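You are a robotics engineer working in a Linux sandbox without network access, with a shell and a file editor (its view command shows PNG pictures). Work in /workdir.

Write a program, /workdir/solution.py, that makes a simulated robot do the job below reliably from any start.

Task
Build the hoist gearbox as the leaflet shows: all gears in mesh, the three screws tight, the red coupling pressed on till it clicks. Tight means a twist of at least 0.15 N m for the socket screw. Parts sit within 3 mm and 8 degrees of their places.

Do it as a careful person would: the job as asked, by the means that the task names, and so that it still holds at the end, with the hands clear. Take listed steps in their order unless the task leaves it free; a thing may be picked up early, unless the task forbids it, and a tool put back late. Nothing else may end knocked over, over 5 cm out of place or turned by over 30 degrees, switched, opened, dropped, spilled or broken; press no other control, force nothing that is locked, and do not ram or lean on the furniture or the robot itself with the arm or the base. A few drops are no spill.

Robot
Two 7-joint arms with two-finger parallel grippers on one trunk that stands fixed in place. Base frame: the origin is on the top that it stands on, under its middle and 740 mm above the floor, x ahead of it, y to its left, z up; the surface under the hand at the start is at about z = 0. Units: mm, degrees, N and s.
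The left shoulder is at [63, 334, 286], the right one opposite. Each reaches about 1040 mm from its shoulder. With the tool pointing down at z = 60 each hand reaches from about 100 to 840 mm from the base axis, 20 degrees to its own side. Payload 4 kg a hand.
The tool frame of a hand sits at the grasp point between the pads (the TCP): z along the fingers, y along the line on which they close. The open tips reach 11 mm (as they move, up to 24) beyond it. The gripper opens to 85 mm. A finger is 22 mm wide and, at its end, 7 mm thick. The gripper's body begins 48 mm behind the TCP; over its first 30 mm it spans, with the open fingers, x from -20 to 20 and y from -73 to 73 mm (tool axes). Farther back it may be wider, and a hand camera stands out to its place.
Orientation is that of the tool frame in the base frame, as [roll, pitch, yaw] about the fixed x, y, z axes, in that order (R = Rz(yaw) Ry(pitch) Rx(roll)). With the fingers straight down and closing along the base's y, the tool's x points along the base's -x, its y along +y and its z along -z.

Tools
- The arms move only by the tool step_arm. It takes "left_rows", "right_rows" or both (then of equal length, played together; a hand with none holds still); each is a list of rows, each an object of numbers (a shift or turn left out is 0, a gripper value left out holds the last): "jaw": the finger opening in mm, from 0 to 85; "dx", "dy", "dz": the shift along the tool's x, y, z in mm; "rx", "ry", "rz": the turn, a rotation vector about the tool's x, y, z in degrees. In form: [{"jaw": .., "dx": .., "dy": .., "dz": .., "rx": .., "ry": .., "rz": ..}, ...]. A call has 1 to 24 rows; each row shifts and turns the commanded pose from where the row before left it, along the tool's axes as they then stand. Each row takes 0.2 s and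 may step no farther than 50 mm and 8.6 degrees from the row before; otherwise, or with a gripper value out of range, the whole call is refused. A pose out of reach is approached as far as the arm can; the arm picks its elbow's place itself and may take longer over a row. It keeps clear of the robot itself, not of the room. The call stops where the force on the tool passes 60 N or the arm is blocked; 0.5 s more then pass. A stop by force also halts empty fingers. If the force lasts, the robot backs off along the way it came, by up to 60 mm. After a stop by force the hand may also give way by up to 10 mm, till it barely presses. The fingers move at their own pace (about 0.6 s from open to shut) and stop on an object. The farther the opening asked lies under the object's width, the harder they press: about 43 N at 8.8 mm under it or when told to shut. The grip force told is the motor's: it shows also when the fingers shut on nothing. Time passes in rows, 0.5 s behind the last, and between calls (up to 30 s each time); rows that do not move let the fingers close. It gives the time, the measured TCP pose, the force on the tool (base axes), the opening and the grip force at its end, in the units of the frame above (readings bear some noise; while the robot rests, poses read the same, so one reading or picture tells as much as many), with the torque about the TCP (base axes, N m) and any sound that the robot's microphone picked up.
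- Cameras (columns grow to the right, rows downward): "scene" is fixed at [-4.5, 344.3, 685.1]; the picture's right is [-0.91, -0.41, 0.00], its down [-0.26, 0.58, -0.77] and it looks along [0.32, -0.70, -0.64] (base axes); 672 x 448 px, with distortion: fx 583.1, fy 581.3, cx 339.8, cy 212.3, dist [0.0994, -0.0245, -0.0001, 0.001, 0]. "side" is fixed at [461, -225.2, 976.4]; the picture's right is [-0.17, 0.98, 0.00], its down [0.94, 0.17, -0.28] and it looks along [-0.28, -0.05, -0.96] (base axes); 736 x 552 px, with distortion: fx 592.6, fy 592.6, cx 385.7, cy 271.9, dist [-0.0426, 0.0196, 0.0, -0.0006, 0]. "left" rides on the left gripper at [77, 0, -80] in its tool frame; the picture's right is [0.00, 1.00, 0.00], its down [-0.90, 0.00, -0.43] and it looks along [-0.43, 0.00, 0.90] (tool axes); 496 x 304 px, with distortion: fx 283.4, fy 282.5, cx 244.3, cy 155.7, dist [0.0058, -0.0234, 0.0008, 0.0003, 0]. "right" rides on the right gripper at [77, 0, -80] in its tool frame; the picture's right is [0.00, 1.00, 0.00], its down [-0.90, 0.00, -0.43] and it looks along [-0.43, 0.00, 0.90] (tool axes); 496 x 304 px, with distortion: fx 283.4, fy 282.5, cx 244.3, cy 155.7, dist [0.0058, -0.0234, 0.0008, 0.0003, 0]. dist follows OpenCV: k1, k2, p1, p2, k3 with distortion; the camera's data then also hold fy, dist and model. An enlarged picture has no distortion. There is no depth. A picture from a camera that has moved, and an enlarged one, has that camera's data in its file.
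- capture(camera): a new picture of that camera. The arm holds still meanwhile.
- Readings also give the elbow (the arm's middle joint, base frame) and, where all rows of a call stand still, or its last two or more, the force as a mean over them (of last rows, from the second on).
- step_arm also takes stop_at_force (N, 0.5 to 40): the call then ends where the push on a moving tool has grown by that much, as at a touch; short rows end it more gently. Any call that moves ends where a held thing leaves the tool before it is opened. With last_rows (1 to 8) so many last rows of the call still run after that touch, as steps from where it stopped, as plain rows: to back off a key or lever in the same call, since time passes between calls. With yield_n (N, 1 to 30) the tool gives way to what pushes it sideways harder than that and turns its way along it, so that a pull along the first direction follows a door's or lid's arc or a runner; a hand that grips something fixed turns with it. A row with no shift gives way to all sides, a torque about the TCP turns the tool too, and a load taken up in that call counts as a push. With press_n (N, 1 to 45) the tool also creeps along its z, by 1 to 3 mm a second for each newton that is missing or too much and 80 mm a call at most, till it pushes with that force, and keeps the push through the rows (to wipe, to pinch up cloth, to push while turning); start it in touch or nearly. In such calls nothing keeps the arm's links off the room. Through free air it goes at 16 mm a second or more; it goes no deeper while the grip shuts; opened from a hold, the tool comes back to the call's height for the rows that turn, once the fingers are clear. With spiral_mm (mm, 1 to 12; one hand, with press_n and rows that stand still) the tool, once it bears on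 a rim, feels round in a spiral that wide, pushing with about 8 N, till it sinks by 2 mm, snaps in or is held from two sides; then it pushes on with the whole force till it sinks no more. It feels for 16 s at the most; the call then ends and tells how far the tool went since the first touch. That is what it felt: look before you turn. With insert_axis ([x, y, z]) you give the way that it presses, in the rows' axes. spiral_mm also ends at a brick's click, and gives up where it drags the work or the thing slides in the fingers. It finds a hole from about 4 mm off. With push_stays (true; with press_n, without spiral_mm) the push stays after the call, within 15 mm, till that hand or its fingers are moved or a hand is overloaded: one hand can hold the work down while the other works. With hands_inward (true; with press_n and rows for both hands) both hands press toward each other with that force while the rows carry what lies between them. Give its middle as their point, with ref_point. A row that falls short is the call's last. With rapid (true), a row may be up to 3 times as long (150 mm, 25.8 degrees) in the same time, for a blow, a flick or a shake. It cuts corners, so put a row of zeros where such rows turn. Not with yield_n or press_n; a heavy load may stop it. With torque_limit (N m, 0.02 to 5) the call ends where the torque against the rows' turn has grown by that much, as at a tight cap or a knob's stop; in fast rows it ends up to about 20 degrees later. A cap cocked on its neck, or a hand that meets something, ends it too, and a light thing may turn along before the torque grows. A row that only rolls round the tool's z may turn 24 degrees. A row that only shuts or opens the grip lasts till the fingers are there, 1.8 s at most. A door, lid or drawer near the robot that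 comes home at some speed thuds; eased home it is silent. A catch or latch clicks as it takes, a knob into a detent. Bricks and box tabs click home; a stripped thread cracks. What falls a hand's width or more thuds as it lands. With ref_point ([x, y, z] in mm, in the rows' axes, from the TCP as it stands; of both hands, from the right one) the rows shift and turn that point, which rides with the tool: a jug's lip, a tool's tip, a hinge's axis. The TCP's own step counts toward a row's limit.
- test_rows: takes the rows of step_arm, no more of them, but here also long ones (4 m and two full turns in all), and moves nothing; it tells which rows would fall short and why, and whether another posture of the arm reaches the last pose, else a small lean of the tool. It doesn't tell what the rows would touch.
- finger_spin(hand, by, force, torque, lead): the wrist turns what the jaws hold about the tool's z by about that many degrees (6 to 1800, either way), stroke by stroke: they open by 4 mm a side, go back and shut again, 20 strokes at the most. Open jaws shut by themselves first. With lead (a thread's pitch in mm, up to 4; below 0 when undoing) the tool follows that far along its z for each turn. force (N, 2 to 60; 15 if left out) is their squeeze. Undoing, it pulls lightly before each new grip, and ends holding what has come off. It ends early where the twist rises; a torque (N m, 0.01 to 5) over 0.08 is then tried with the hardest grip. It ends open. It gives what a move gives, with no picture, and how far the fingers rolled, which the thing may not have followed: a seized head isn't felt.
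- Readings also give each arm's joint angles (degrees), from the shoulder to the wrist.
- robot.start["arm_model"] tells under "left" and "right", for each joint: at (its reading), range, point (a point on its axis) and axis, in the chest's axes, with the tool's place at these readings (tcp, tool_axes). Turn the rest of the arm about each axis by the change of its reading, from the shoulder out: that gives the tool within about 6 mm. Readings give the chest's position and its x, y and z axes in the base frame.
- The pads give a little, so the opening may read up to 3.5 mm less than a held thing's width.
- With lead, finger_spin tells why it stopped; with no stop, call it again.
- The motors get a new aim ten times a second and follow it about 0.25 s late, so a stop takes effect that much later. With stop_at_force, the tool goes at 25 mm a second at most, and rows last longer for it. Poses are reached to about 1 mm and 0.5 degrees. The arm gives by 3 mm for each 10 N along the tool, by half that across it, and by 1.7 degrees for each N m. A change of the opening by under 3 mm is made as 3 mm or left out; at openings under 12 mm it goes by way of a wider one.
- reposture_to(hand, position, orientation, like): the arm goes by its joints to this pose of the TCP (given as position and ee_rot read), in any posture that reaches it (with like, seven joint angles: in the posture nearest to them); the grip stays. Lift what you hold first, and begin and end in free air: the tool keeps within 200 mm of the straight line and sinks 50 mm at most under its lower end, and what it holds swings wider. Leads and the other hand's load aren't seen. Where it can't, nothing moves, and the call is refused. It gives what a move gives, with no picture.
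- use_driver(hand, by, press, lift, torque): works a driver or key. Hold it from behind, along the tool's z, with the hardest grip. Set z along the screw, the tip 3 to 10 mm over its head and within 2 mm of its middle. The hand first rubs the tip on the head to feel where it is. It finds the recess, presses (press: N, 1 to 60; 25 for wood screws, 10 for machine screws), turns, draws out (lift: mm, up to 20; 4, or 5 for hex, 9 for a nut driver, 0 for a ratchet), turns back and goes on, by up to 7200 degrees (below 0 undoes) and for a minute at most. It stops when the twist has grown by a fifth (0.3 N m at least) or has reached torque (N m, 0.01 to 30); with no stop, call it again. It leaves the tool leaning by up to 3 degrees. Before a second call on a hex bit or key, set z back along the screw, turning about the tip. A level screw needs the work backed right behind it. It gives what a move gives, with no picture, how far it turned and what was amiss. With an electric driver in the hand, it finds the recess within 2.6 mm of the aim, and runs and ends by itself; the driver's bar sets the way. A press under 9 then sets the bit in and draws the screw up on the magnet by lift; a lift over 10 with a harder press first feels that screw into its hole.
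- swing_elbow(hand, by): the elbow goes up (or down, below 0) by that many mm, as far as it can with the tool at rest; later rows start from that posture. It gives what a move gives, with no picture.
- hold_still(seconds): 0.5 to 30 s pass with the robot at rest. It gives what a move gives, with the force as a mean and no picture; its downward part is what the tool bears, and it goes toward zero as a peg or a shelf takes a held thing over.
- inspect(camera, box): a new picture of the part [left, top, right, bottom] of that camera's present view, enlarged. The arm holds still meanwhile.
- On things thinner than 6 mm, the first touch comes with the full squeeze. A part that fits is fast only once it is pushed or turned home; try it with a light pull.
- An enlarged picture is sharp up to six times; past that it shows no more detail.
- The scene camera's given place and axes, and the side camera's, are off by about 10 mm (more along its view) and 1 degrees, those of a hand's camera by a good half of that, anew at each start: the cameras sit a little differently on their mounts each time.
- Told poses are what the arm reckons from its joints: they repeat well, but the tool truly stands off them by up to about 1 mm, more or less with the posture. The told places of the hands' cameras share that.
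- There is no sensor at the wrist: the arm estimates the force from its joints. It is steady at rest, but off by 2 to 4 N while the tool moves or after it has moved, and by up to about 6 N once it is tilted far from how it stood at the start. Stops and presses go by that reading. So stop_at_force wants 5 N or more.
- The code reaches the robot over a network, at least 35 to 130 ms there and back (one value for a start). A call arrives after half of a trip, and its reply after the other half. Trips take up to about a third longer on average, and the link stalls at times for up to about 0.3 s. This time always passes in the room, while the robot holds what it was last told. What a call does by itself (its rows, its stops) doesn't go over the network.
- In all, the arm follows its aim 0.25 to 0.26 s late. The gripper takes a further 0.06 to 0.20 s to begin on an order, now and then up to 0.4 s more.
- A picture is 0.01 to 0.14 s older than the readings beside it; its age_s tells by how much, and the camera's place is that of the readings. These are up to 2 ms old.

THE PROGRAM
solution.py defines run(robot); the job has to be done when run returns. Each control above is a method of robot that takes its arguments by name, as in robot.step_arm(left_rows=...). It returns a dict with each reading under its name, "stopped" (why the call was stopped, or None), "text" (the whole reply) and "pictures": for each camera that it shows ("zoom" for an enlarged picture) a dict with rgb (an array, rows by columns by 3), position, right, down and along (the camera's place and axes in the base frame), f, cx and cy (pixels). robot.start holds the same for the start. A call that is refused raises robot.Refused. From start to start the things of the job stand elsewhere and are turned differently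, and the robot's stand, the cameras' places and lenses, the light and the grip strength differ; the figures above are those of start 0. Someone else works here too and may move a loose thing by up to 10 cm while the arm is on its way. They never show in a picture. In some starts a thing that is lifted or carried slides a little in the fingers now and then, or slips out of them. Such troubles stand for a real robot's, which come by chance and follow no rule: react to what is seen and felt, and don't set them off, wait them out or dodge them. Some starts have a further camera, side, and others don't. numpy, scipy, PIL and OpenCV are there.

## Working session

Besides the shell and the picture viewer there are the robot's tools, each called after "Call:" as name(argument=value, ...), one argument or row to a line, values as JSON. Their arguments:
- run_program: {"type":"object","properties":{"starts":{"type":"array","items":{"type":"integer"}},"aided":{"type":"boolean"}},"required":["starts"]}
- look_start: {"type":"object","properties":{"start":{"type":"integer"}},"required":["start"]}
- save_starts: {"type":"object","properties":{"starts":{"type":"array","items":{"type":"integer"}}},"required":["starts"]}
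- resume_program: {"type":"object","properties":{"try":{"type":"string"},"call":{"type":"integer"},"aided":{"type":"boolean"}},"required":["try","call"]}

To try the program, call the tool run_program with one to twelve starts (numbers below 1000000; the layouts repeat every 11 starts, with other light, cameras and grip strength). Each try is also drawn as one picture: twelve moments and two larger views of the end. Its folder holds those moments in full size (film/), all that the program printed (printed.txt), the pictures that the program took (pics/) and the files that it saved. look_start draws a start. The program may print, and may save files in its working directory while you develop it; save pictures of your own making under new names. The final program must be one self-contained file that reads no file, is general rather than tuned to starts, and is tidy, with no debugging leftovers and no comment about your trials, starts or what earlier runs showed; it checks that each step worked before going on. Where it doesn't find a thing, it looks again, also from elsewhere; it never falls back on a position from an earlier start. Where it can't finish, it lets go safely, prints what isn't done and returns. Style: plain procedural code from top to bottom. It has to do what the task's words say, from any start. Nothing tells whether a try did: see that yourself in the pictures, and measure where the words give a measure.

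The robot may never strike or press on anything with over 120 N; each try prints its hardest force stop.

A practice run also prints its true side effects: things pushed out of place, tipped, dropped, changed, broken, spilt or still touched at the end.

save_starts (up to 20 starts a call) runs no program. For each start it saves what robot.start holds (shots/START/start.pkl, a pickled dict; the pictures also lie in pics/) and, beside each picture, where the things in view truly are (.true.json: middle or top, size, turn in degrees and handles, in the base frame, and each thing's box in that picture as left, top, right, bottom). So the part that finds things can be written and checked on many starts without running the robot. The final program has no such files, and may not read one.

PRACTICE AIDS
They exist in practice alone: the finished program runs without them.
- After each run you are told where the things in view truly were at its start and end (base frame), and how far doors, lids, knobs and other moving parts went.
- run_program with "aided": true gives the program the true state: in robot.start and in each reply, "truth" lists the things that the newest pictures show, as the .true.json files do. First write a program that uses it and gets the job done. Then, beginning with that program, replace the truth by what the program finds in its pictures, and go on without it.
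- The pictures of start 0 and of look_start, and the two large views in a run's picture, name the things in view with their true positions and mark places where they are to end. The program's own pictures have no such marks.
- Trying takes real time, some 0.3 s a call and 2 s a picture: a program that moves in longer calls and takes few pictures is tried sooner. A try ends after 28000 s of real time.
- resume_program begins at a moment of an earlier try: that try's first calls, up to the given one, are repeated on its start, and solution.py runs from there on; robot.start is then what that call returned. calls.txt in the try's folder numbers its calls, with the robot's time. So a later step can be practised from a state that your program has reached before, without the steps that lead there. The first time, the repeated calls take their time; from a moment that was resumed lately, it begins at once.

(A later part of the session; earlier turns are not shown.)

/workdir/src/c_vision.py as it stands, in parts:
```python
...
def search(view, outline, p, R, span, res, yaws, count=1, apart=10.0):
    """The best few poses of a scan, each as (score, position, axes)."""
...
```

Call:
run_program(
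  starts=[1,2,3,4,5,6,7,8,9,10],
)

```text
start 1: the program ran to its end; ended at 558 s after 485 calls; force stops 0; side effects: none; picture: runs/022_start1/film.png
truly, at the start (base frame, mm): bronze bush middle [334.0, -156.0, 8.0], turned -100.0 degrees; bronze bush middle [215.0, -190.0, 8.0], turned -82.0 degrees; bronze bush middle [132.0, -347.0, 8.0], turned -104.0 degrees; bronze bush middle [252.0, -342.0, 8.0], turned -84.0 degrees; planet gear middle [159.0, -160.0, 8.0], turned -67.0 degrees; planet gear middle [216.0, -269.0, 8.0], turned -93.0 degrees; planet gear middle [112.0, -250.0, 8.0], turned -92.0 degrees; sun gear shaft middle [188.0, -477.0, 38.0], turned -126.0 degrees; ring gear middle [383.0, -460.0, 9.0], turned -93.0 degrees; gearbox cover middle [384.0, -280.0, 27.0], turned -30.0 degrees; socket screw middle [395.0, -35.0, 22.0], turned -90.0 degrees; socket screw middle [395.0, -75.0, 22.0], turned -90.0 degrees; socket screw middle [395.0, -115.0, 22.0], turned -90.0 degrees; drive coupling middle [267.0, -500.0, 15.0], turned -84.0 degrees; leaflet middle [584.0, -215.0, 133.0], turned -90.0 degrees; hex key middle [455.0, -75.0, 13.0], turned -90.0 degrees
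truly, at the end (base frame, mm): bronze bush middle [255.0, -90.0, 24.0], turned -110.0 degrees; bronze bush middle [215.0, -190.0, 8.0], turned -82.0 degrees; bronze bush middle [382.0, -453.0, 8.0], turned -161.0 degrees; bronze bush middle [289.0, -90.0, 24.0], turned -70.0 degrees; planet gear middle [159.0, -160.0, 8.0], turned -67.0 degrees; planet gear middle [216.0, -269.0, 8.0], turned -93.0 degrees; planet gear middle [112.0, -250.0, 8.0], turned -92.0 degrees; sun gear shaft middle [188.0, -477.0, 38.0], turned -126.0 degrees; ring gear middle [383.0, -460.0, 9.0], turned -93.0 degrees; gearbox cover middle [384.0, -280.0, 27.0], turned -30.0 degrees; socket screw middle [395.0, -35.0, 22.0], turned -90.0 degrees; socket screw middle [395.0, -75.0, 22.0], turned -90.0 degrees; socket screw middle [395.0, -115.0, 22.0], turned -90.0 degrees; drive coupling middle [267.0, -500.0, 15.0], turned -84.0 degrees; leaflet middle [584.0, -215.0, 133.0], turned -90.0 degrees; hex key middle [455.0, -75.0, 13.0], turned -90.0 degrees
Stopped: it does not go in. Not fitted: bush, ring, planet, sun, cover, screw, coupling
637 47

start 2: the program ran to its end; ended at 1100 s after 507 calls; force stops 0; side effects: none; picture: runs/022_start2/film.png
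truly, at the start (base frame, mm): bronze bush middle [252.0, -228.0, 8.0], turned -101.0 degrees; bronze bush middle [144.0, -215.0, 8.0], turned -67.0 degrees; bronze bush middle [233.0, -333.0, 8.0], turned -88.0 degrees; bronze bush middle [231.0, -376.0, 8.0], turned -120.0 degrees; planet gear middle [77.0, -105.0, 8.0], turned -89.0 degrees; planet gear middle [199.0, -222.0, 8.0], turned -66.0 degrees; planet gear middle [181.0, -320.0, 8.0], turned -72.0 degrees; sun gear shaft middle [125.0, -476.0, 38.0], turned -109.0 degrees; ring gear middle [377.0, -463.0, 9.0], turned -103.0 degrees; gearbox cover middle [384.0, -280.0, 27.0], turned -30.0 degrees; socket screw middle [395.0, -35.0, 22.0], turned -90.0 degrees; socket screw middle [395.0, -75.0, 22.0], turned -90.0 degrees; socket screw middle [395.0, -115.0, 22.0], turned -90.0 degrees; drive coupling middle [232.0, -488.0, 15.0], turned -81.0 degrees; hex key middle [455.0, -75.0, 13.0], turned -90.0 degrees; leaflet middle [586.0, -206.0, 133.0], turned -89.0 degrees
truly, at the end (base frame, mm): bronze bush middle [255.0, -90.0, 24.0], turned -91.0 degrees; bronze bush middle [238.0, -119.0, 24.0], turned -58.0 degrees; bronze bush middle [289.0, -90.0, 24.0], turned -37.0 degrees; bronze bush middle [238.0, -61.0, 24.0], turned -31.0 degrees; planet gear middle [289.0, -90.0, 24.0], turned -134.0 degrees; planet gear middle [238.0, -61.0, 24.0], turned -38.0 degrees; planet gear middle [238.0, -120.0, 24.0], turned -38.0 degrees; sun gear shaft middle [255.0, -90.0, 54.0], turned 21.0 degrees; ring gear middle [256.0, -90.0, 25.0], turned -22.0 degrees; gearbox cover middle [243.0, -90.0, 43.0], turned -90.0 degrees; socket screw middle [296.0, -18.0, 28.0], turned -97.0 degrees; socket screw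 middle [172.0, -90.0, 28.0], turned 6.0 degrees; socket screw middle [296.0, -162.0, 28.0], turned 158.0 degrees; drive coupling middle [255.0, -90.0, 91.0], turned 0.0 degrees; leaflet middle [586.0, -206.0, 133.0], turned -89.0 degrees; hex key middle [455.0, -75.0, 13.0], turned -90.0 degrees
The gearbox is built.
1339 66

start 3: the program ran to its end; ended at 1203 s after 568 calls; force stops 0; side effects: none; picture: runs/022_start3/film.png
truly, at the start (base frame, mm): bronze bush middle [174.0, -243.0, 8.0], turned -89.0 degrees; bronze bush middle [212.0, -237.0, 8.0], turned -118.0 degrees; bronze bush middle [209.0, -318.0, 8.0], turned -92.0 degrees; bronze bush middle [258.0, -355.0, 8.0], turned -75.0 degrees; planet gear middle [106.0, -130.0, 8.0], turned -117.0 degrees; planet gear middle [125.0, -206.0, 8.0], turned -84.0 degrees; planet gear middle [144.0, -302.0, 8.0], turned -91.0 degrees; sun gear shaft middle [69.0, -458.0, 38.0], turned -94.0 degrees; ring gear middle [401.0, -485.0, 9.0], turned -94.0 degrees; gearbox cover middle [384.0, -280.0, 27.0], turned -30.0 degrees; socket screw middle [395.0, -35.0, 22.0], turned -90.0 degrees; socket screw middle [395.0, -75.0, 22.0], turned -90.0 degrees; socket screw middle [395.0, -115.0, 22.0], turned -90.0 degrees; drive coupling middle [275.0, -441.0, 15.0], turned -73.0 degrees; leaflet middle [584.0, -215.0, 133.0], turned -90.0 degrees; hex key middle [455.0, -75.0, 13.0], turned -90.0 degrees
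truly, at the end (base frame, mm): bronze bush middle [238.0, -119.0, 24.0], turned -80.0 degrees; bronze bush middle [289.0, -90.0, 24.0], turned -107.0 degrees; bronze bush middle [238.0, -61.0, 24.0], turned -21.0 degrees; bronze bush middle [255.0, -90.0, 24.0], turned -26.0 degrees; planet gear middle [289.0, -90.0, 24.0], turned -158.0 degrees; planet gear middle [238.0, -60.0, 24.0], turned -86.0 degrees; planet gear middle [239.0, -119.0, 24.0], turned -86.0 degrees; ring gear middle [256.0, -90.0, 25.0], turned -14.0 degrees; gearbox cover middle [244.0, -90.0, 43.0], turned -90.0 degrees; socket screw middle [297.0, -18.0, 28.0], turned -87.0 degrees; socket screw middle [172.0, -90.0, 28.0], turned 30.0 degrees; socket screw middle [296.0, -162.0, 28.0], turned 146.0 degrees; drive coupling middle [255.0, -89.0, 91.0], turned 1.0 degrees; leaflet middle [584.0, -215.0, 133.0], turned -90.0 degrees; hex key middle [455.0, -75.0, 13.0], turned -90.0 degrees; brake disc middle [390.0, 530.0, 10.0], turned -70.0 degrees
The gearbox is built.
1351 92

start 4: the program ran to its end; ended at 1135 s after 527 calls; force stops 0; side effects: none; picture: runs/022_start4/film.png
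truly, at the start (base frame, mm): bronze bush middle [182.0, -167.0, 8.0], turned -115.0 degrees; bronze bush middle [158.0, -299.0, 8.0], turned -71.0 degrees; bronze bush middle [252.0, -332.0, 8.0], turned -69.0 degrees; bronze bush middle [259.0, -395.0, 8.0], turned -102.0 degrees; planet gear middle [83.0, -121.0, 8.0], turned -54.0 degrees; planet gear middle [212.0, -243.0, 8.0], turned -83.0 degrees; planet gear middle [204.0, -389.0, 8.0], turned -62.0 degrees; sun gear shaft middle [207.0, -499.0, 38.0], turned -78.0 degrees; ring gear middle [386.0, -459.0, 9.0], turned -94.0 degrees; gearbox cover middle [384.0, -280.0, 27.0], turned -30.0 degrees; socket screw middle [395.0, -35.0, 22.0], turned -90.0 degrees; socket screw middle [395.0, -75.0, 22.0], turned -90.0 degrees; socket screw middle [395.0, -115.0, 22.0], turned -90.0 degrees; drive coupling middle [150.0, -469.0, 15.0], turned -119.0 degrees; leaflet middle [584.0, -215.0, 133.0], turned -90.0 degrees; hex key middle [455.0, -75.0, 13.0], turned -90.0 degrees
truly, at the end (base frame, mm): bronze bush middle [289.0, -90.0, 24.0], turned -87.0 degrees; bronze bush middle [238.0, -119.0, 24.0], turned -41.0 degrees; bronze bush middle [238.0, -61.0, 24.0], turned 10.0 degrees; bronze bush middle [255.0, -90.0, 24.0], turned -63.0 degrees; planet gear middle [289.0, -89.0, 24.0], turned -87.0 degrees; planet gear middle [238.0, -61.0, 24.0], turned -38.0 degrees; planet gear middle [239.0, -119.0, 24.0], turned 10.0 degrees; sun gear shaft middle [255.0, -90.0, 54.0], turned 17.0 degrees; ring gear middle [256.0, -89.0, 25.0], turned -14.0 degrees; gearbox cover middle [243.0, -89.0, 43.0], turned -90.0 degrees; socket screw middle [296.0, -18.0, 28.0], turned -84.0 degrees; socket screw middle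 [172.0, -90.0, 28.0], turned 33.0 degrees; socket screw middle [297.0, -162.0, 28.0], turned 162.0 degrees; drive coupling middle [255.0, -89.0, 91.0], turned 1.0 degrees; leaflet middle [584.0, -215.0, 133.0], turned -90.0 degrees; hex key middle [455.0, -75.0, 13.0], turned -90.0 degrees
The gearbox is built.
1252 64

start 5: the program ran to its end; ended at 762 s after 531 calls; force stops 0; side effects: none; picture: runs/022_start5/film.png
truly, at the start (base frame, mm): bronze bush middle [217.0, -247.0, 8.0], turned -73.0 degrees; bronze bush middle [254.0, -261.0, 8.0], turned -115.0 degrees; bronze bush middle [192.0, -202.0, 8.0], turned -95.0 degrees; bronze bush middle [198.0, -395.0, 8.0], turned -95.0 degrees; planet gear middle [59.0, -104.0, 8.0], turned -76.0 degrees; planet gear middle [101.0, -235.0, 8.0], turned -91.0 degrees; planet gear middle [210.0, -333.0, 8.0], turned -65.0 degrees; sun gear shaft middle [91.0, -422.0, 38.0], turned -119.0 degrees; ring gear middle [403.0, -467.0, 9.0], turned -89.0 degrees; gearbox cover middle [384.0, -280.0, 27.0], turned -30.0 degrees; socket screw middle [395.0, -35.0, 22.0], turned -90.0 degrees; socket screw middle [395.0, -75.0, 22.0], turned -90.0 degrees; socket screw middle [395.0, -115.0, 22.0], turned -90.0 degrees; drive coupling middle [237.0, -497.0, 15.0], turned -65.0 degrees; hex key middle [455.0, -75.0, 13.0], turned -90.0 degrees; thrust washer middle [420.0, 145.0, 12.0], turned -90.0 degrees
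truly, at the end (base frame, mm): bronze bush middle [238.0, -61.0, 24.0], turned -36.0 degrees; bronze bush middle [255.0, -90.0, 24.0], turned -87.0 degrees; bronze bush middle [289.0, -90.0, 24.0], turned -96.0 degrees; bronze bush middle [238.0, -119.0, 24.0], turned -14.0 degrees; planet gear middle [289.0, -90.0, 24.0], turned -110.0 degrees; planet gear middle [238.0, -119.0, 24.0], turned -107.0 degrees; planet gear middle [238.0, -61.0, 24.0], turned -14.0 degrees; sun gear shaft middle [257.0, -88.0, 55.0], turned -15.0 degrees; ring gear middle [256.0, -90.0, 25.0], turned -14.0 degrees; gearbox cover middle [343.0, -306.0, 27.0], turned -30.0 degrees; socket screw middle [395.0, -35.0, 22.0], turned -90.0 degrees; socket screw middle [395.0, -75.0, 22.0], turned -90.0 degrees; socket screw middle [395.0, -115.0, 22.0], turned -90.0 degrees; drive coupling middle [237.0, -497.0, 15.0], turned -65.0 degrees; leaflet middle [584.0, -215.0, 133.0], turned -90.0 degrees; hex key middle [455.0, -75.0, 13.0], turned -90.0 degrees
Stopped: none was found. Not fitted: sun, cover, screw, coupling
828 99

start 6: the program ran to its end; ended at 200 s after 133 calls; force stops 0; side effects: none; picture: runs/022_start6/film.png
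truly, at the start (base frame, mm): bronze bush middle [220.0, -187.0, 8.0], turned -61.0 degrees; bronze bush middle [212.0, -313.0, 8.0], turned -87.0 degrees; bronze bush middle [217.0, -274.0, 8.0], turned -80.0 degrees; bronze bush middle [157.0, -269.0, 8.0], turned -55.0 degrees; planet gear middle [76.0, -102.0, 8.0], turned -121.0 degrees; planet gear middle [117.0, -191.0, 8.0], turned -41.0 degrees; planet gear middle [182.0, -363.0, 8.0], turned -98.0 degrees; sun gear shaft middle [193.0, -501.0, 38.0], turned -89.0 degrees; ring gear middle [361.0, -486.0, 9.0], turned -90.0 degrees; gearbox cover middle [384.0, -280.0, 27.0], turned -30.0 degrees; socket screw middle [395.0, -35.0, 22.0], turned -90.0 degrees; socket screw middle [395.0, -75.0, 22.0], turned -90.0 degrees; socket screw middle [395.0, -115.0, 22.0], turned -90.0 degrees; drive coupling middle [155.0, -424.0, 15.0], turned -107.0 degrees; leaflet middle [584.0, -215.0, 133.0], turned -90.0 degrees; hex key middle [455.0, -75.0, 13.0], turned -90.0 degrees
truly, at the end (base frame, mm): bronze bush middle [220.0, -187.0, 8.0], turned -61.0 degrees; bronze bush middle [289.0, -90.0, 24.0], turned -47.0 degrees; bronze bush middle [255.0, -90.0, 24.0], turned -49.0 degrees; bronze bush middle [238.0, -61.0, 24.0], turned -15.0 degrees; planet gear middle [76.0, -102.0, 8.0], turned -121.0 degrees; planet gear middle [117.0, -191.0, 8.0], turned -41.0 degrees; planet gear middle [182.0, -363.0, 8.0], turned -98.0 degrees; sun gear shaft middle [193.0, -501.0, 38.0], turned -89.0 degrees; ring gear middle [361.0, -486.0, 9.0], turned -90.0 degrees; gearbox cover middle [384.0, -280.0, 27.0], turned -30.0 degrees; socket screw middle [395.0, -35.0, 22.0], turned -90.0 degrees; socket screw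 middle [395.0, -75.0, 22.0], turned -90.0 degrees; socket screw middle [395.0, -115.0, 22.0], turned -90.0 degrees; drive coupling middle [155.0, -424.0, 15.0], turned -107.0 degrees; leaflet middle [584.0, -215.0, 133.0], turned -90.0 degrees; hex key middle [455.0, -75.0, 13.0], turned -90.0 degrees
Stopped: there is no room to grip it. Not fitted: bush, ring, planet, sun, cover, screw, coupling
252 30

start 7: the program ran to its end; ended at 751 s after 524 calls; force stops 0; side effects: none; picture: runs/022_start7/film.png
truly, at the start (base frame, mm): bronze bush middle [175.0, -223.0, 8.0], turned -116.0 degrees; bronze bush middle [251.0, -205.0, 8.0], turned -97.0 degrees; bronze bush middle [247.0, -307.0, 8.0], turned -115.0 degrees; bronze bush middle [280.0, -409.0, 8.0], turned -111.0 degrees; planet gear middle [111.0, -146.0, 8.0], turned -67.0 degrees; planet gear middle [187.0, -302.0, 8.0], turned -44.0 degrees; planet gear middle [171.0, -409.0, 8.0], turned -54.0 degrees; sun gear shaft middle [81.0, -452.0, 38.0], turned -71.0 degrees; ring gear middle [402.0, -449.0, 9.0], turned -88.0 degrees; gearbox cover middle [384.0, -280.0, 27.0], turned -30.0 degrees; socket screw middle [395.0, -35.0, 22.0], turned -90.0 degrees; socket screw middle [395.0, -75.0, 22.0], turned -90.0 degrees; socket screw middle [395.0, -115.0, 22.0], turned -90.0 degrees; drive coupling middle [238.0, -455.0, 15.0], turned -119.0 degrees; hex key middle [455.0, -75.0, 13.0], turned -90.0 degrees; leaflet middle [584.0, -215.0, 133.0], turned -90.0 degrees
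truly, at the end (base frame, mm): bronze bush middle [238.0, -119.0, 24.0], turned -106.0 degrees; bronze bush middle [289.0, -90.0, 24.0], turned -86.0 degrees; bronze bush middle [238.0, -61.0, 24.0], turned -45.0 degrees; bronze bush middle [255.0, -90.0, 24.0], turned -51.0 degrees; planet gear middle [289.0, -90.0, 24.0], turned -87.0 degrees; planet gear middle [238.0, -119.0, 24.0], turned -15.0 degrees; planet gear middle [238.0, -60.0, 24.0], turned 31.0 degrees; sun gear shaft middle [257.0, -88.0, 58.0], turned 51.0 degrees; ring gear middle [256.0, -90.0, 25.0], turned -14.0 degrees; gearbox cover middle [384.0, -280.0, 27.0], turned -30.0 degrees; socket screw middle [395.0, -35.0, 22.0], turned -90.0 degrees; socket screw middle [395.0, -75.0, 22.0], turned -90.0 degrees; socket screw middle [395.0, -115.0, 22.0], turned -90.0 degrees; drive coupling middle [238.0, -455.0, 15.0], turned -119.0 degrees; leaflet middle [584.0, -215.0, 133.0], turned -90.0 degrees; hex key middle [455.0, -75.0, 13.0], turned -90.0 degrees
Stopped: none was found. Not fitted: sun, cover, screw, coupling
822 99

start 8: the program ran to its end; ended at 1142 s after 525 calls; force stops 0; side effects: none; picture: runs/022_start8/film.png
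truly, at the start (base frame, mm): bronze bush middle [347.0, -148.0, 8.0], turned -74.0 degrees; bronze bush middle [261.0, -264.0, 8.0], turned -118.0 degrees; bronze bush middle [166.0, -335.0, 8.0], turned -62.0 degrees; bronze bush middle [230.0, -303.0, 8.0], turned -108.0 degrees; planet gear middle [106.0, -127.0, 8.0], turned -97.0 degrees; planet gear middle [70.0, -235.0, 8.0], turned -65.0 degrees; planet gear middle [165.0, -266.0, 8.0], turned -57.0 degrees; sun gear shaft middle [201.0, -507.0, 38.0], turned -101.0 degrees; ring gear middle [360.0, -459.0, 9.0], turned -89.0 degrees; gearbox cover middle [384.0, -280.0, 27.0], turned -30.0 degrees; socket screw middle [395.0, -35.0, 22.0], turned -90.0 degrees; socket screw middle [395.0, -75.0, 22.0], turned -90.0 degrees; socket screw middle [395.0, -115.0, 22.0], turned -90.0 degrees; drive coupling middle [208.0, -438.0, 15.0], turned -87.0 degrees; hex key middle [455.0, -75.0, 13.0], turned -90.0 degrees; thrust washer middle [420.0, 145.0, 12.0], turned -90.0 degrees
truly, at the end (base frame, mm): bronze bush middle [255.0, -90.0, 24.0], turned -64.0 degrees; bronze bush middle [289.0, -90.0, 24.0], turned -100.0 degrees; bronze bush middle [238.0, -119.0, 24.0], turned -13.0 degrees; bronze bush middle [238.0, -61.0, 24.0], turned -36.0 degrees; planet gear middle [289.0, -90.0, 24.0], turned -135.0 degrees; planet gear middle [239.0, -119.0, 24.0], turned -111.0 degrees; planet gear middle [238.0, -60.0, 24.0], turned -15.0 degrees; sun gear shaft middle [255.0, -90.0, 54.0], turned -13.0 degrees; ring gear middle [256.0, -90.0, 25.0], turned -14.0 degrees; gearbox cover middle [244.0, -90.0, 43.0], turned -90.0 degrees; socket screw middle [296.0, -18.0, 28.0], turned -89.0 degrees; socket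 screw middle [172.0, -90.0, 28.0], turned 27.0 degrees; socket screw middle [296.0, -162.0, 28.0], turned 144.0 degrees; drive coupling middle [256.0, -90.0, 91.0], turned 0.0 degrees; leaflet middle [588.0, -230.0, 133.0], turned -90.0 degrees; hex key middle [455.0, -75.0, 13.0], turned -90.0 degrees
The gearbox is built.
1332 68

start 9: the program ran to its end; ended at 510 s after 337 calls; force stops 0; side effects: none; picture: runs/022_start9/film.png
truly, at the start (base frame, mm): bronze bush middle [260.0, -233.0, 8.0], turned -93.0 degrees; bronze bush middle [207.0, -280.0, 8.0], turned -85.0 degrees; bronze bush middle [259.0, -332.0, 8.0], turned -60.0 degrees; bronze bush middle [259.0, -412.0, 8.0], turned -93.0 degrees; planet gear middle [129.0, -220.0, 8.0], turned -85.0 degrees; planet gear middle [201.0, -204.0, 8.0], turned -84.0 degrees; planet gear middle [178.0, -330.0, 8.0], turned -76.0 degrees; sun gear shaft middle [92.0, -451.0, 38.0], turned -113.0 degrees; ring gear middle [363.0, -491.0, 9.0], turned -90.0 degrees; gearbox cover middle [384.0, -280.0, 27.0], turned -30.0 degrees; socket screw middle [395.0, -35.0, 22.0], turned -90.0 degrees; socket screw middle [395.0, -75.0, 22.0], turned -90.0 degrees; socket screw middle [395.0, -115.0, 22.0], turned -90.0 degrees; drive coupling middle [204.0, -419.0, 15.0], turned -58.0 degrees; leaflet middle [584.0, -215.0, 133.0], turned -90.0 degrees; hex key middle [455.0, -75.0, 13.0], turned -90.0 degrees
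truly, at the end (base frame, mm): bronze bush middle [255.0, -90.0, 24.0], turned -82.0 degrees; bronze bush middle [238.0, -119.0, 24.0], turned -56.0 degrees; bronze bush middle [238.0, -61.0, 24.0], turned 19.0 degrees; bronze bush middle [289.0, -90.0, 24.0], turned -32.0 degrees; planet gear middle [238.0, -61.0, 24.0], turned -64.0 degrees; planet gear middle [289.0, -90.0, 24.0], turned -89.0 degrees; planet gear middle [238.0, -119.0, 24.0], turned -17.0 degrees; sun gear shaft middle [256.0, -89.0, 55.0], turned 22.0 degrees; ring gear middle [256.0, -90.0, 25.0], turned -6.0 degrees; gearbox cover middle [379.0, -271.0, 27.0], turned -80.0 degrees; socket screw middle [395.0, -35.0, 22.0], turned -90.0 degrees; socket screw middle [395.0, -75.0, 22.0], turned -90.0 degrees; socket screw middle [395.0, -115.0, 22.0], turned -90.0 degrees; drive coupling middle [204.0, -419.0, 15.0], turned -58.0 degrees; leaflet middle [584.0, -215.0, 133.0], turned -90.0 degrees; hex key middle [455.0, -75.0, 13.0], turned -90.0 degrees
Stopped: the hand has no room at its place. Not fitted: cover, screw, coupling
594 48

start 10: the program ran to its end; ended at 713 s after 495 calls; force stops 0; side effects: none; picture: runs/022_start10/film.png
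truly, at the start (base frame, mm): bronze bush middle [262.0, -236.0, 8.0], turned -71.0 degrees; bronze bush middle [235.0, -284.0, 8.0], turned -80.0 degrees; bronze bush middle [260.0, -327.0, 8.0], turned -88.0 degrees; bronze bush middle [220.0, -380.0, 8.0], turned -100.0 degrees; planet gear middle [208.0, -218.0, 8.0], turned -73.0 degrees; planet gear middle [131.0, -242.0, 8.0], turned -57.0 degrees; planet gear middle [174.0, -323.0, 8.0], turned -59.0 degrees; sun gear shaft middle [109.0, -415.0, 38.0], turned -123.0 degrees; ring gear middle [360.0, -448.0, 9.0], turned -91.0 degrees; gearbox cover middle [384.0, -280.0, 27.0], turned -30.0 degrees; socket screw middle [395.0, -35.0, 22.0], turned -90.0 degrees; socket screw middle [395.0, -75.0, 22.0], turned -90.0 degrees; socket screw middle [395.0, -115.0, 22.0], turned -90.0 degrees; drive coupling middle [245.0, -471.0, 15.0], turned -54.0 degrees; leaflet middle [584.0, -195.0, 133.0], turned -90.0 degrees; hex key middle [455.0, -75.0, 13.0], turned -90.0 degrees
truly, at the end (base frame, mm): bronze bush middle [255.0, -90.0, 24.0], turned -63.0 degrees; bronze bush middle [238.0, -61.0, 24.0], turned -11.0 degrees; bronze bush middle [289.0, -90.0, 24.0], turned -48.0 degrees; bronze bush middle [238.0, -119.0, 24.0], turned -28.0 degrees; planet gear middle [289.0, -90.0, 24.0], turned -63.0 degrees; planet gear middle [239.0, -119.0, 34.0], turned -63.0 degrees; planet gear middle [239.0, -60.0, 24.0], turned -15.0 degrees; sun gear shaft middle [109.0, -415.0, 38.0], turned -123.0 degrees; ring gear middle [255.0, -90.0, 25.0], turned -14.0 degrees; gearbox cover middle [384.0, -280.0, 27.0], turned -30.0 degrees; socket screw middle [395.0, -35.0, 22.0], turned -90.0 degrees; socket screw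 middle [395.0, -75.0, 22.0], turned -90.0 degrees; socket screw middle [395.0, -115.0, 22.0], turned -90.0 degrees; drive coupling middle [245.0, -471.0, 15.0], turned -54.0 degrees; leaflet middle [584.0, -195.0, 133.0], turned -90.0 degrees; hex key middle [455.0, -75.0, 13.0], turned -90.0 degrees
Stopped: none was found. Not fitted: planet, sun, cover, screw, coupling
727 48
```

```bash
cd /workdir; for s in 1 2 3 4 5 6 7 8 9 10; do echo "== $s: $(grep -c RETRY runs/022_start$s/log.txt) retries"; grep -E "RETRY|DROPPED|heard" runs/022_start$s/log.txt | cut -c1-110 | head -12; done; echo; sed -n '/CHECKPOINT bush2/,$p' runs/022_start1/log.txt | head -50 | cut -c1-170
```

```text
== 1: 7 retries
[246 t293] RETRY it does not go in
[276 t334] RETRY it does not go home
[321 t383] RETRY it is no longer where it was
[445 t510] RETRY it does not go in
[454 t520] RETRY it does not go in
[466 t533] RETRY it does not go in
[477 t545] RETRY it does not go in
== 2: 0 retries
== 3: 1 retries
[314 t496] RETRY it slipped out of the fingers
[314 t496] DROPPED sun [ 158.8 -519.4  118.9]
== 4: 1 retries
[53 t87] RETRY it is no longer where it was
== 5: 7 retries
[307 t448] RETRY it is not at its place
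[346 t509] RETRY none was found
[381 t556] RETRY none was found
[420 t607] RETRY none was found
[457 t658] RETRY none was found
[493 t707] RETRY none was found
[530 t758] RETRY none was found
== 6: 0 retries
== 7: 7 retries
[312 t455] RETRY it is not at its place
[347 t510] RETRY none was found
[383 t557] RETRY none was found
[418 t604] RETRY none was found
[452 t650] RETRY none was found
[488 t698] RETRY none was found
[523 t746] RETRY none was found
== 8: 0 retries
== 9: 0 retries
== 10: 7 retries
[283 t443] RETRY it is not at its place
[322 t494] RETRY none was found
[357 t537] RETRY none was found
[391 t580] RETRY none was found
[426 t623] RETRY none was found
[460 t666] RETRY none was found
[494 t709] RETRY none was found
```

```bash
cd /workdir && grep -h "in hand" runs/022_start*/log.txt | awk '{print}' | python3 -c "
import sys,re,glob
import numpy as np
for f in sorted(glob.glob('runs/022_start*/log.txt')):
    out=[]
    for l in open(f):
        m=re.search(r'in hand (\w+) (\d+) ([\d.]+) \[(.*?)\] \[(.*?)\]',l)
        if m:
            p=np.array(m[4].split(),float); r=np.array(m[5].split(),float)
            if float(m[3])<0.6 or abs(p).max()>1.0 or abs(r[:2]).max()>0.6: out.append(f'{m[1]} v{m[2]} {m[3]} {p} {r}')
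    print(f, *out[:6], sep='\n   ')
"
```

```text
runs/022_start1/log.txt
   bush v130 0.52 [-0.34  0.02  0.  ] [ 0.   -0.01 -0.  ]
   bush v223 0.51 [-0.18  0.26  0.  ] [-0.02  0.2   0.  ]
   bush v224 0.58 [-0.48  0.    0.01] [-0.03  0.07  0.  ]
runs/022_start10/log.txt
runs/022_start2/log.txt
   screw v76 0.70 [1.03 0.28 0.  ] [-0.05  0.02 -0.  ]
runs/022_start3/log.txt
runs/022_start4/log.txt
   coupling v90 0.78 [-1.19  0.51  0.16] [0.03 0.06 1.29]
runs/022_start5/log.txt
runs/022_start6/log.txt
runs/022_start7/log.txt
   bush v47 0.95 [-1.03  0.36 -0.  ] [-0.1   0.19  0.  ]
runs/022_start8/log.txt
   ring v59 0.80 [ 0.07 -1.1   0.57] [ 0.37  0.05 -0.37]
   screw v91 0.78 [-1.1   0.05 -0.01] [-0.03  0.07 -0.  ]
runs/022_start9/log.txt
```

```bash
cd /workdir && grep -v "examine" runs/022_start1/log.txt | head -90 | cut -c1-150
```

```text
[24 t48] calibrated 8 [-0.77  0.92 -1.04  0.62 -0.05 -0.09] [254.68 -90.08   0.  ] 0.08 0.16
[83 t105] CHECKPOINT survey call 83
[127 t153] grip bush lean 0.00 twist 17.62 off [ 0.43  0.16 -0.25] [ 0.43  0.16 -0.25] 15.60
[130 t157] in hand bush 79 0.95 [-0.36 -0.06 -0.01] [ 0.03 -0.09 -0.  ]
[134 t162] over [-0.2   0.05  0.61] [-0.16  0.25  0.1 ]
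[135 t165] push 8 False [254.18 -90.13  15.91] [-2.1, -0.5, 3.3]
[138 t168] seated bush 80 0.90 [ 0.01  0.02 -0.39] [-0.02  0.02 -9.9 ]
[138 t168] CHECKPOINT bush1 call 138
[182 t217] grip bush lean 20.00 twist 3.49 off [ 0.04  0.29 -0.12] [ 0.    0.19 -0.22] 16.10
[186 t224] push 8 False [ 379.27 -452.33    0.23] [-1.7, 0.9, 7.1]
[233 t274] grip bush lean 0.00 twist 0.82 off [0.36 0.88 0.12] [0.2  0.73 0.22] 15.60
[236 t280] in hand bush 129 0.94 [-0.07 -0.07 -0.  ] [ 0.06  0.05 -0.  ]
[241 t287] over [ 0.25 -0.08  0.28] [ 0.09  0.14 -0.1 ]
[242 t289] push 8 True [288.01 -90.15  31.38] [-0.9, 0.1, -0.3]
   #243 right hand out of reach, approached as far as the arm can: row 2 (row 2: joint 1 at its end (1 is at the shoulder); short by 0.0 mm and 0.0 de
[243 t290] wiggle 0.50 [288.1  -89.91  31.28] [-5.9, -2.0, 8.8]
   #244 right hand out of reach, approached as far as the arm can: row 2 (row 2: joint 1 at its end (1 is at the shoulder); short by 0.0 mm and 0.0 de
[244 t291] wiggle 1.00 [288.21 -89.91  31.28] [-11.1, -1.3, 7.3]
   #245 right hand out of reach, approached as far as the arm can: row 2 (row 2: joint 1 at its end (1 is at the shoulder); short by 1.0 mm and 0.0 de
[245 t292] wiggle 1.50 [288.74 -89.92  31.68] [-14.5, -1.9, 6.6]
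   #246 right hand out of reach, approached as far as the arm can: row 2 (row 2: joint 1 at its end (1 is at the shoulder); short by 0.0 mm and 0.0 de
[246 t293] wiggle 2.00 [298.54 -88.34  32.38] [-2.1, 0.1, 4.2]
[246 t293] RETRY it does not go in
[249 t295] in hand bush 130 0.52 [-0.34  0.02  0.  ] [ 0.   -0.01 -0.  ]
[253 t301] over [-0.04  0.04 -0.03] [ 0.21 -0.15  0.4 ]
   #254 right hand out of reach, approached as far as the arm can: row 4 (row 4: joint 1 at its end (1 is at the shoulder); short by 3.0 mm and 0.0 de
[254 t302] push 8 False [289.37 -89.39  30.77] [-2.7, 1.5, 1.9]
   #256 right hand out of reach, approached as far as the arm can: row 14 (row 14: joint 1 at its end (1 is at the shoulder); short by 0.0 mm and 0.0 
[256 t306] wiggle 0.50 [288.45 -89.91  26.18] [-4.0, 1.1, 5.3]
[257 t308] push 30 False [288.29 -90.06  14.98] [-8.9, -0.4, 22.4]
[261 t312] seated bush 131 0.90 [ 0.12 -0.22  1.09] [ 0.1  -0.17  9.8 ]
   #264 right hand out of reach, approached as far as the arm can: row 3 (row 3: joint 1 at its end (1 is at the shoulder); short by 4.0 mm and 0.0 de
[268 t324] push 30 False [289.7 -89.8  56. ] [-6.4, -1.1, 25.9]
[269 t325] pressed bush 4.90
   #274 right hand out of reach, approached as far as the arm can: row 8 (row 8: joint 1 at its end (1 is at the shoulder); short by 3.0 mm and 0.0 de
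[274 t332] push 40 False [288.6 -90.5  55.8] [-4.7, -4.4, 25.0]
[275 t333] pressed bush 6.20
[276 t334] RETRY it does not go home
[321 t383] RETRY it is no longer where it was
[377 t437] grip bush lean 36.00 twist 2.75 off [ 0.29 -0.49  0.01] [ 0.32 -0.4  -0.14] 16.10
[381 t445] push 8 False [ 378.84 -452.06    0.17] [-2.5, 0.2, 5.7]
[436 t498] grip bush lean 0.00 twist 1.24 off [ 0.64 -0.43  0.34] [ 0.51 -0.49  0.34] 15.60
[439 t504] in hand bush 222 0.96 [-0.01 -0.35 -0.  ] [-0.    0.07  0.  ]
[440 t505] over [-0.03  0.16 -0.3 ] [ 0.05 -0.05  0.06]
[441 t506] push 8 True [288.36 -89.94  32.6 ] [0.0, 1.0, 1.8]
   #442 right hand out of reach, approached as far as the arm can: row 3 (row 3: joint 1 at its end (1 is at the shoulder); short by 0.0 mm and 0.0 de
[442 t508] wiggle 0.50 [289.06 -90.03  32.6 ] [-1.7, 0.3, 6.6]
   #443 right hand out of reach, approached as far as the arm can: row 2 (row 2: joint 1 at its end (1 is at the shoulder); short by 1.0 mm and 0.0 de
[443 t509] wiggle 1.00 [289.19 -89.89  32.61] [-4.9, -0.9, 7.3]
   #444 right hand out of reach, approached as far as the arm can: row 2 (row 2: joint 1 at its end (1 is at the shoulder); short by 1.0 mm and 0.0 de
[444 t510] wiggle 1.50 [289.33 -89.89  32.7 ] [-8.0, -0.2, 4.9]
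   #445 right hand out of reach, approached as far as the arm can: row 2 (row 2: joint 1 at its end (1 is at the shoulder); short by 0.0 mm and 0.0 de
[445 t510] wiggle 2.00 [290.77 -88.93  33.1 ] [-8.1, -0.5, 7.2]
[445 t510] RETRY it does not go in
[448 t513] in hand bush 223 0.51 [-0.18  0.26  0.  ] [-0.02  0.2   0.  ]
[449 t515] over [ 0.25 -0.22  0.1 ] [ 0.25  0.02 -0.04]
[450 t516] push 8 True [288.54 -90.19  33.  ] [0.4, -0.4, 1.0]
   #451 right hand out of reach, approached as far as the arm can: row 1 (row 1: joint 1 at its end (1 is at the shoulder); short by 0.0 mm and 0.0 de
[451 t517] wiggle 0.50 [288.75 -90.4   33.01] [-2.9, -3.3, 4.8]
   #452 right hand out of reach, approached as far as the arm can: row 2 (row 2: joint 1 at its end (1 is at the shoulder); short by 1.0 mm and 0.0 de
[452 t518] wiggle 1.00 [291.3  -89.25  33.1 ] [-3.5, -0.5, 6.5]
   #453 right hand out of reach, approached as far as the arm can: row 1 (row 1: joint 1 at its end (1 is at the shoulder); short by 1.0 mm and 0.0 de
[453 t519] wiggle 1.50 [291.68 -88.98  33.1 ] [-3.7, 0.4, 3.5]
   #454 right hand out of reach, approached as far as the arm can: row 2 (row 2: joint 1 at its end (1 is at the shoulder); short by 1.0 mm and 0.0 de
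[454 t520] wiggle 2.00 [291.69 -88.75  33.1 ] [-3.9, 2.8, 5.3]
[454 t520] RETRY it does not go in
[457 t522] in hand bush 224 0.58 [-0.48  0.    0.01] [-0.03  0.07  0.  ]
[461 t528] over [ 0.34 -0.07  0.5 ] [ 0.1   0.37 -0.05]
[462 t529] push 8 True [288.67 -89.91  33.2 ] [-1.4, 0.5, 0.3]
   #463 right hand out of reach, approached as far as the arm can: row 2 (row 2: joint 1 at its end (1 is at the shoulder); short by 0.0 mm and 0.0 de
[463 t530] wiggle 0.50 [290.35 -89.51  32.69] [-2.3, 1.2, 4.7]
   #464 right hand out of reach, approached as far as the arm can: row 3 (row 3: joint 1 at its end (1 is at the shoulder); short by 0.0 mm and 0.0 de
[464 t531] wiggle 1.00 [290.35 -89.55  32.7 ] [-0.4, 1.2, 4.4]
   #465 right hand out of reach, approached as far as the arm can: row 3 (row 3: joint 1 at its end (1 is at the shoulder); short by 1.0 mm and 0.0 de
[465 t532] wiggle 1.50 [290.06 -88.89  32.6 ] [-0.5, -0.9, 4.4]
   #466 right hand out of reach, approached as far as the arm can: row 1 (row 1: joint 1 at its end (1 is at the shoulder); short by 0.0 mm and 0.0 de
[466 t533] wiggle 2.00 [290.27 -88.99  32.7 ] [-1.7, 1.1, 4.8]
[466 t533] RETRY it does not go in
[469 t536] in hand bush 225 0.64 [-0.31  0.12  0.01] [-0.01  0.11  0.  ]
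[472 t540] over [ 0.05 -0.11 -0.11] [-0.07 -0.16 -0.04]
[473 t542] push 8 True [289.25 -89.2   32.79] [-0.5, 1.3, -0.2]
   #474 right hand out of reach, approached as far as the arm can: row 2 (row 2: joint 1 at its end (1 is at the shoulder); short by 0.0 mm and 0.0 de
[474 t542] wiggle 0.50 [290.16 -89.94  32.79] [-1.3, 1.7, 4.5]
   #475 right hand out of reach, approached as far as the arm can: row 1 (row 1: joint 1 at its end (1 is at the shoulder); short by 0.0 mm and 0.0 de
[475 t543] wiggle 1.00 [290.18 -90.09  32.8 ] [-1.5, 2.1, 4.8]
   #476 right hand out of reach, approached as far as the arm can: row 2 (row 2: joint 1 at its end (1 is at the shoulder); short by 0.0 mm and 0.0 de
[476 t544] wiggle 1.50 [290.27 -90.1   32.8 ] [-3.1, -0.3, 5.2]
   #477 right hand out of reach, approached as far as the arm can: row 1 (row 1: joint 1 at its end (1 is at the shoulder); short by 0.0 mm and 0.0 de
[477 t545] wiggle 2.00 [290.33 -90.04  32.81] [-5.3, 0.2, 5.7]
[477 t545] RETRY it does not go in
```

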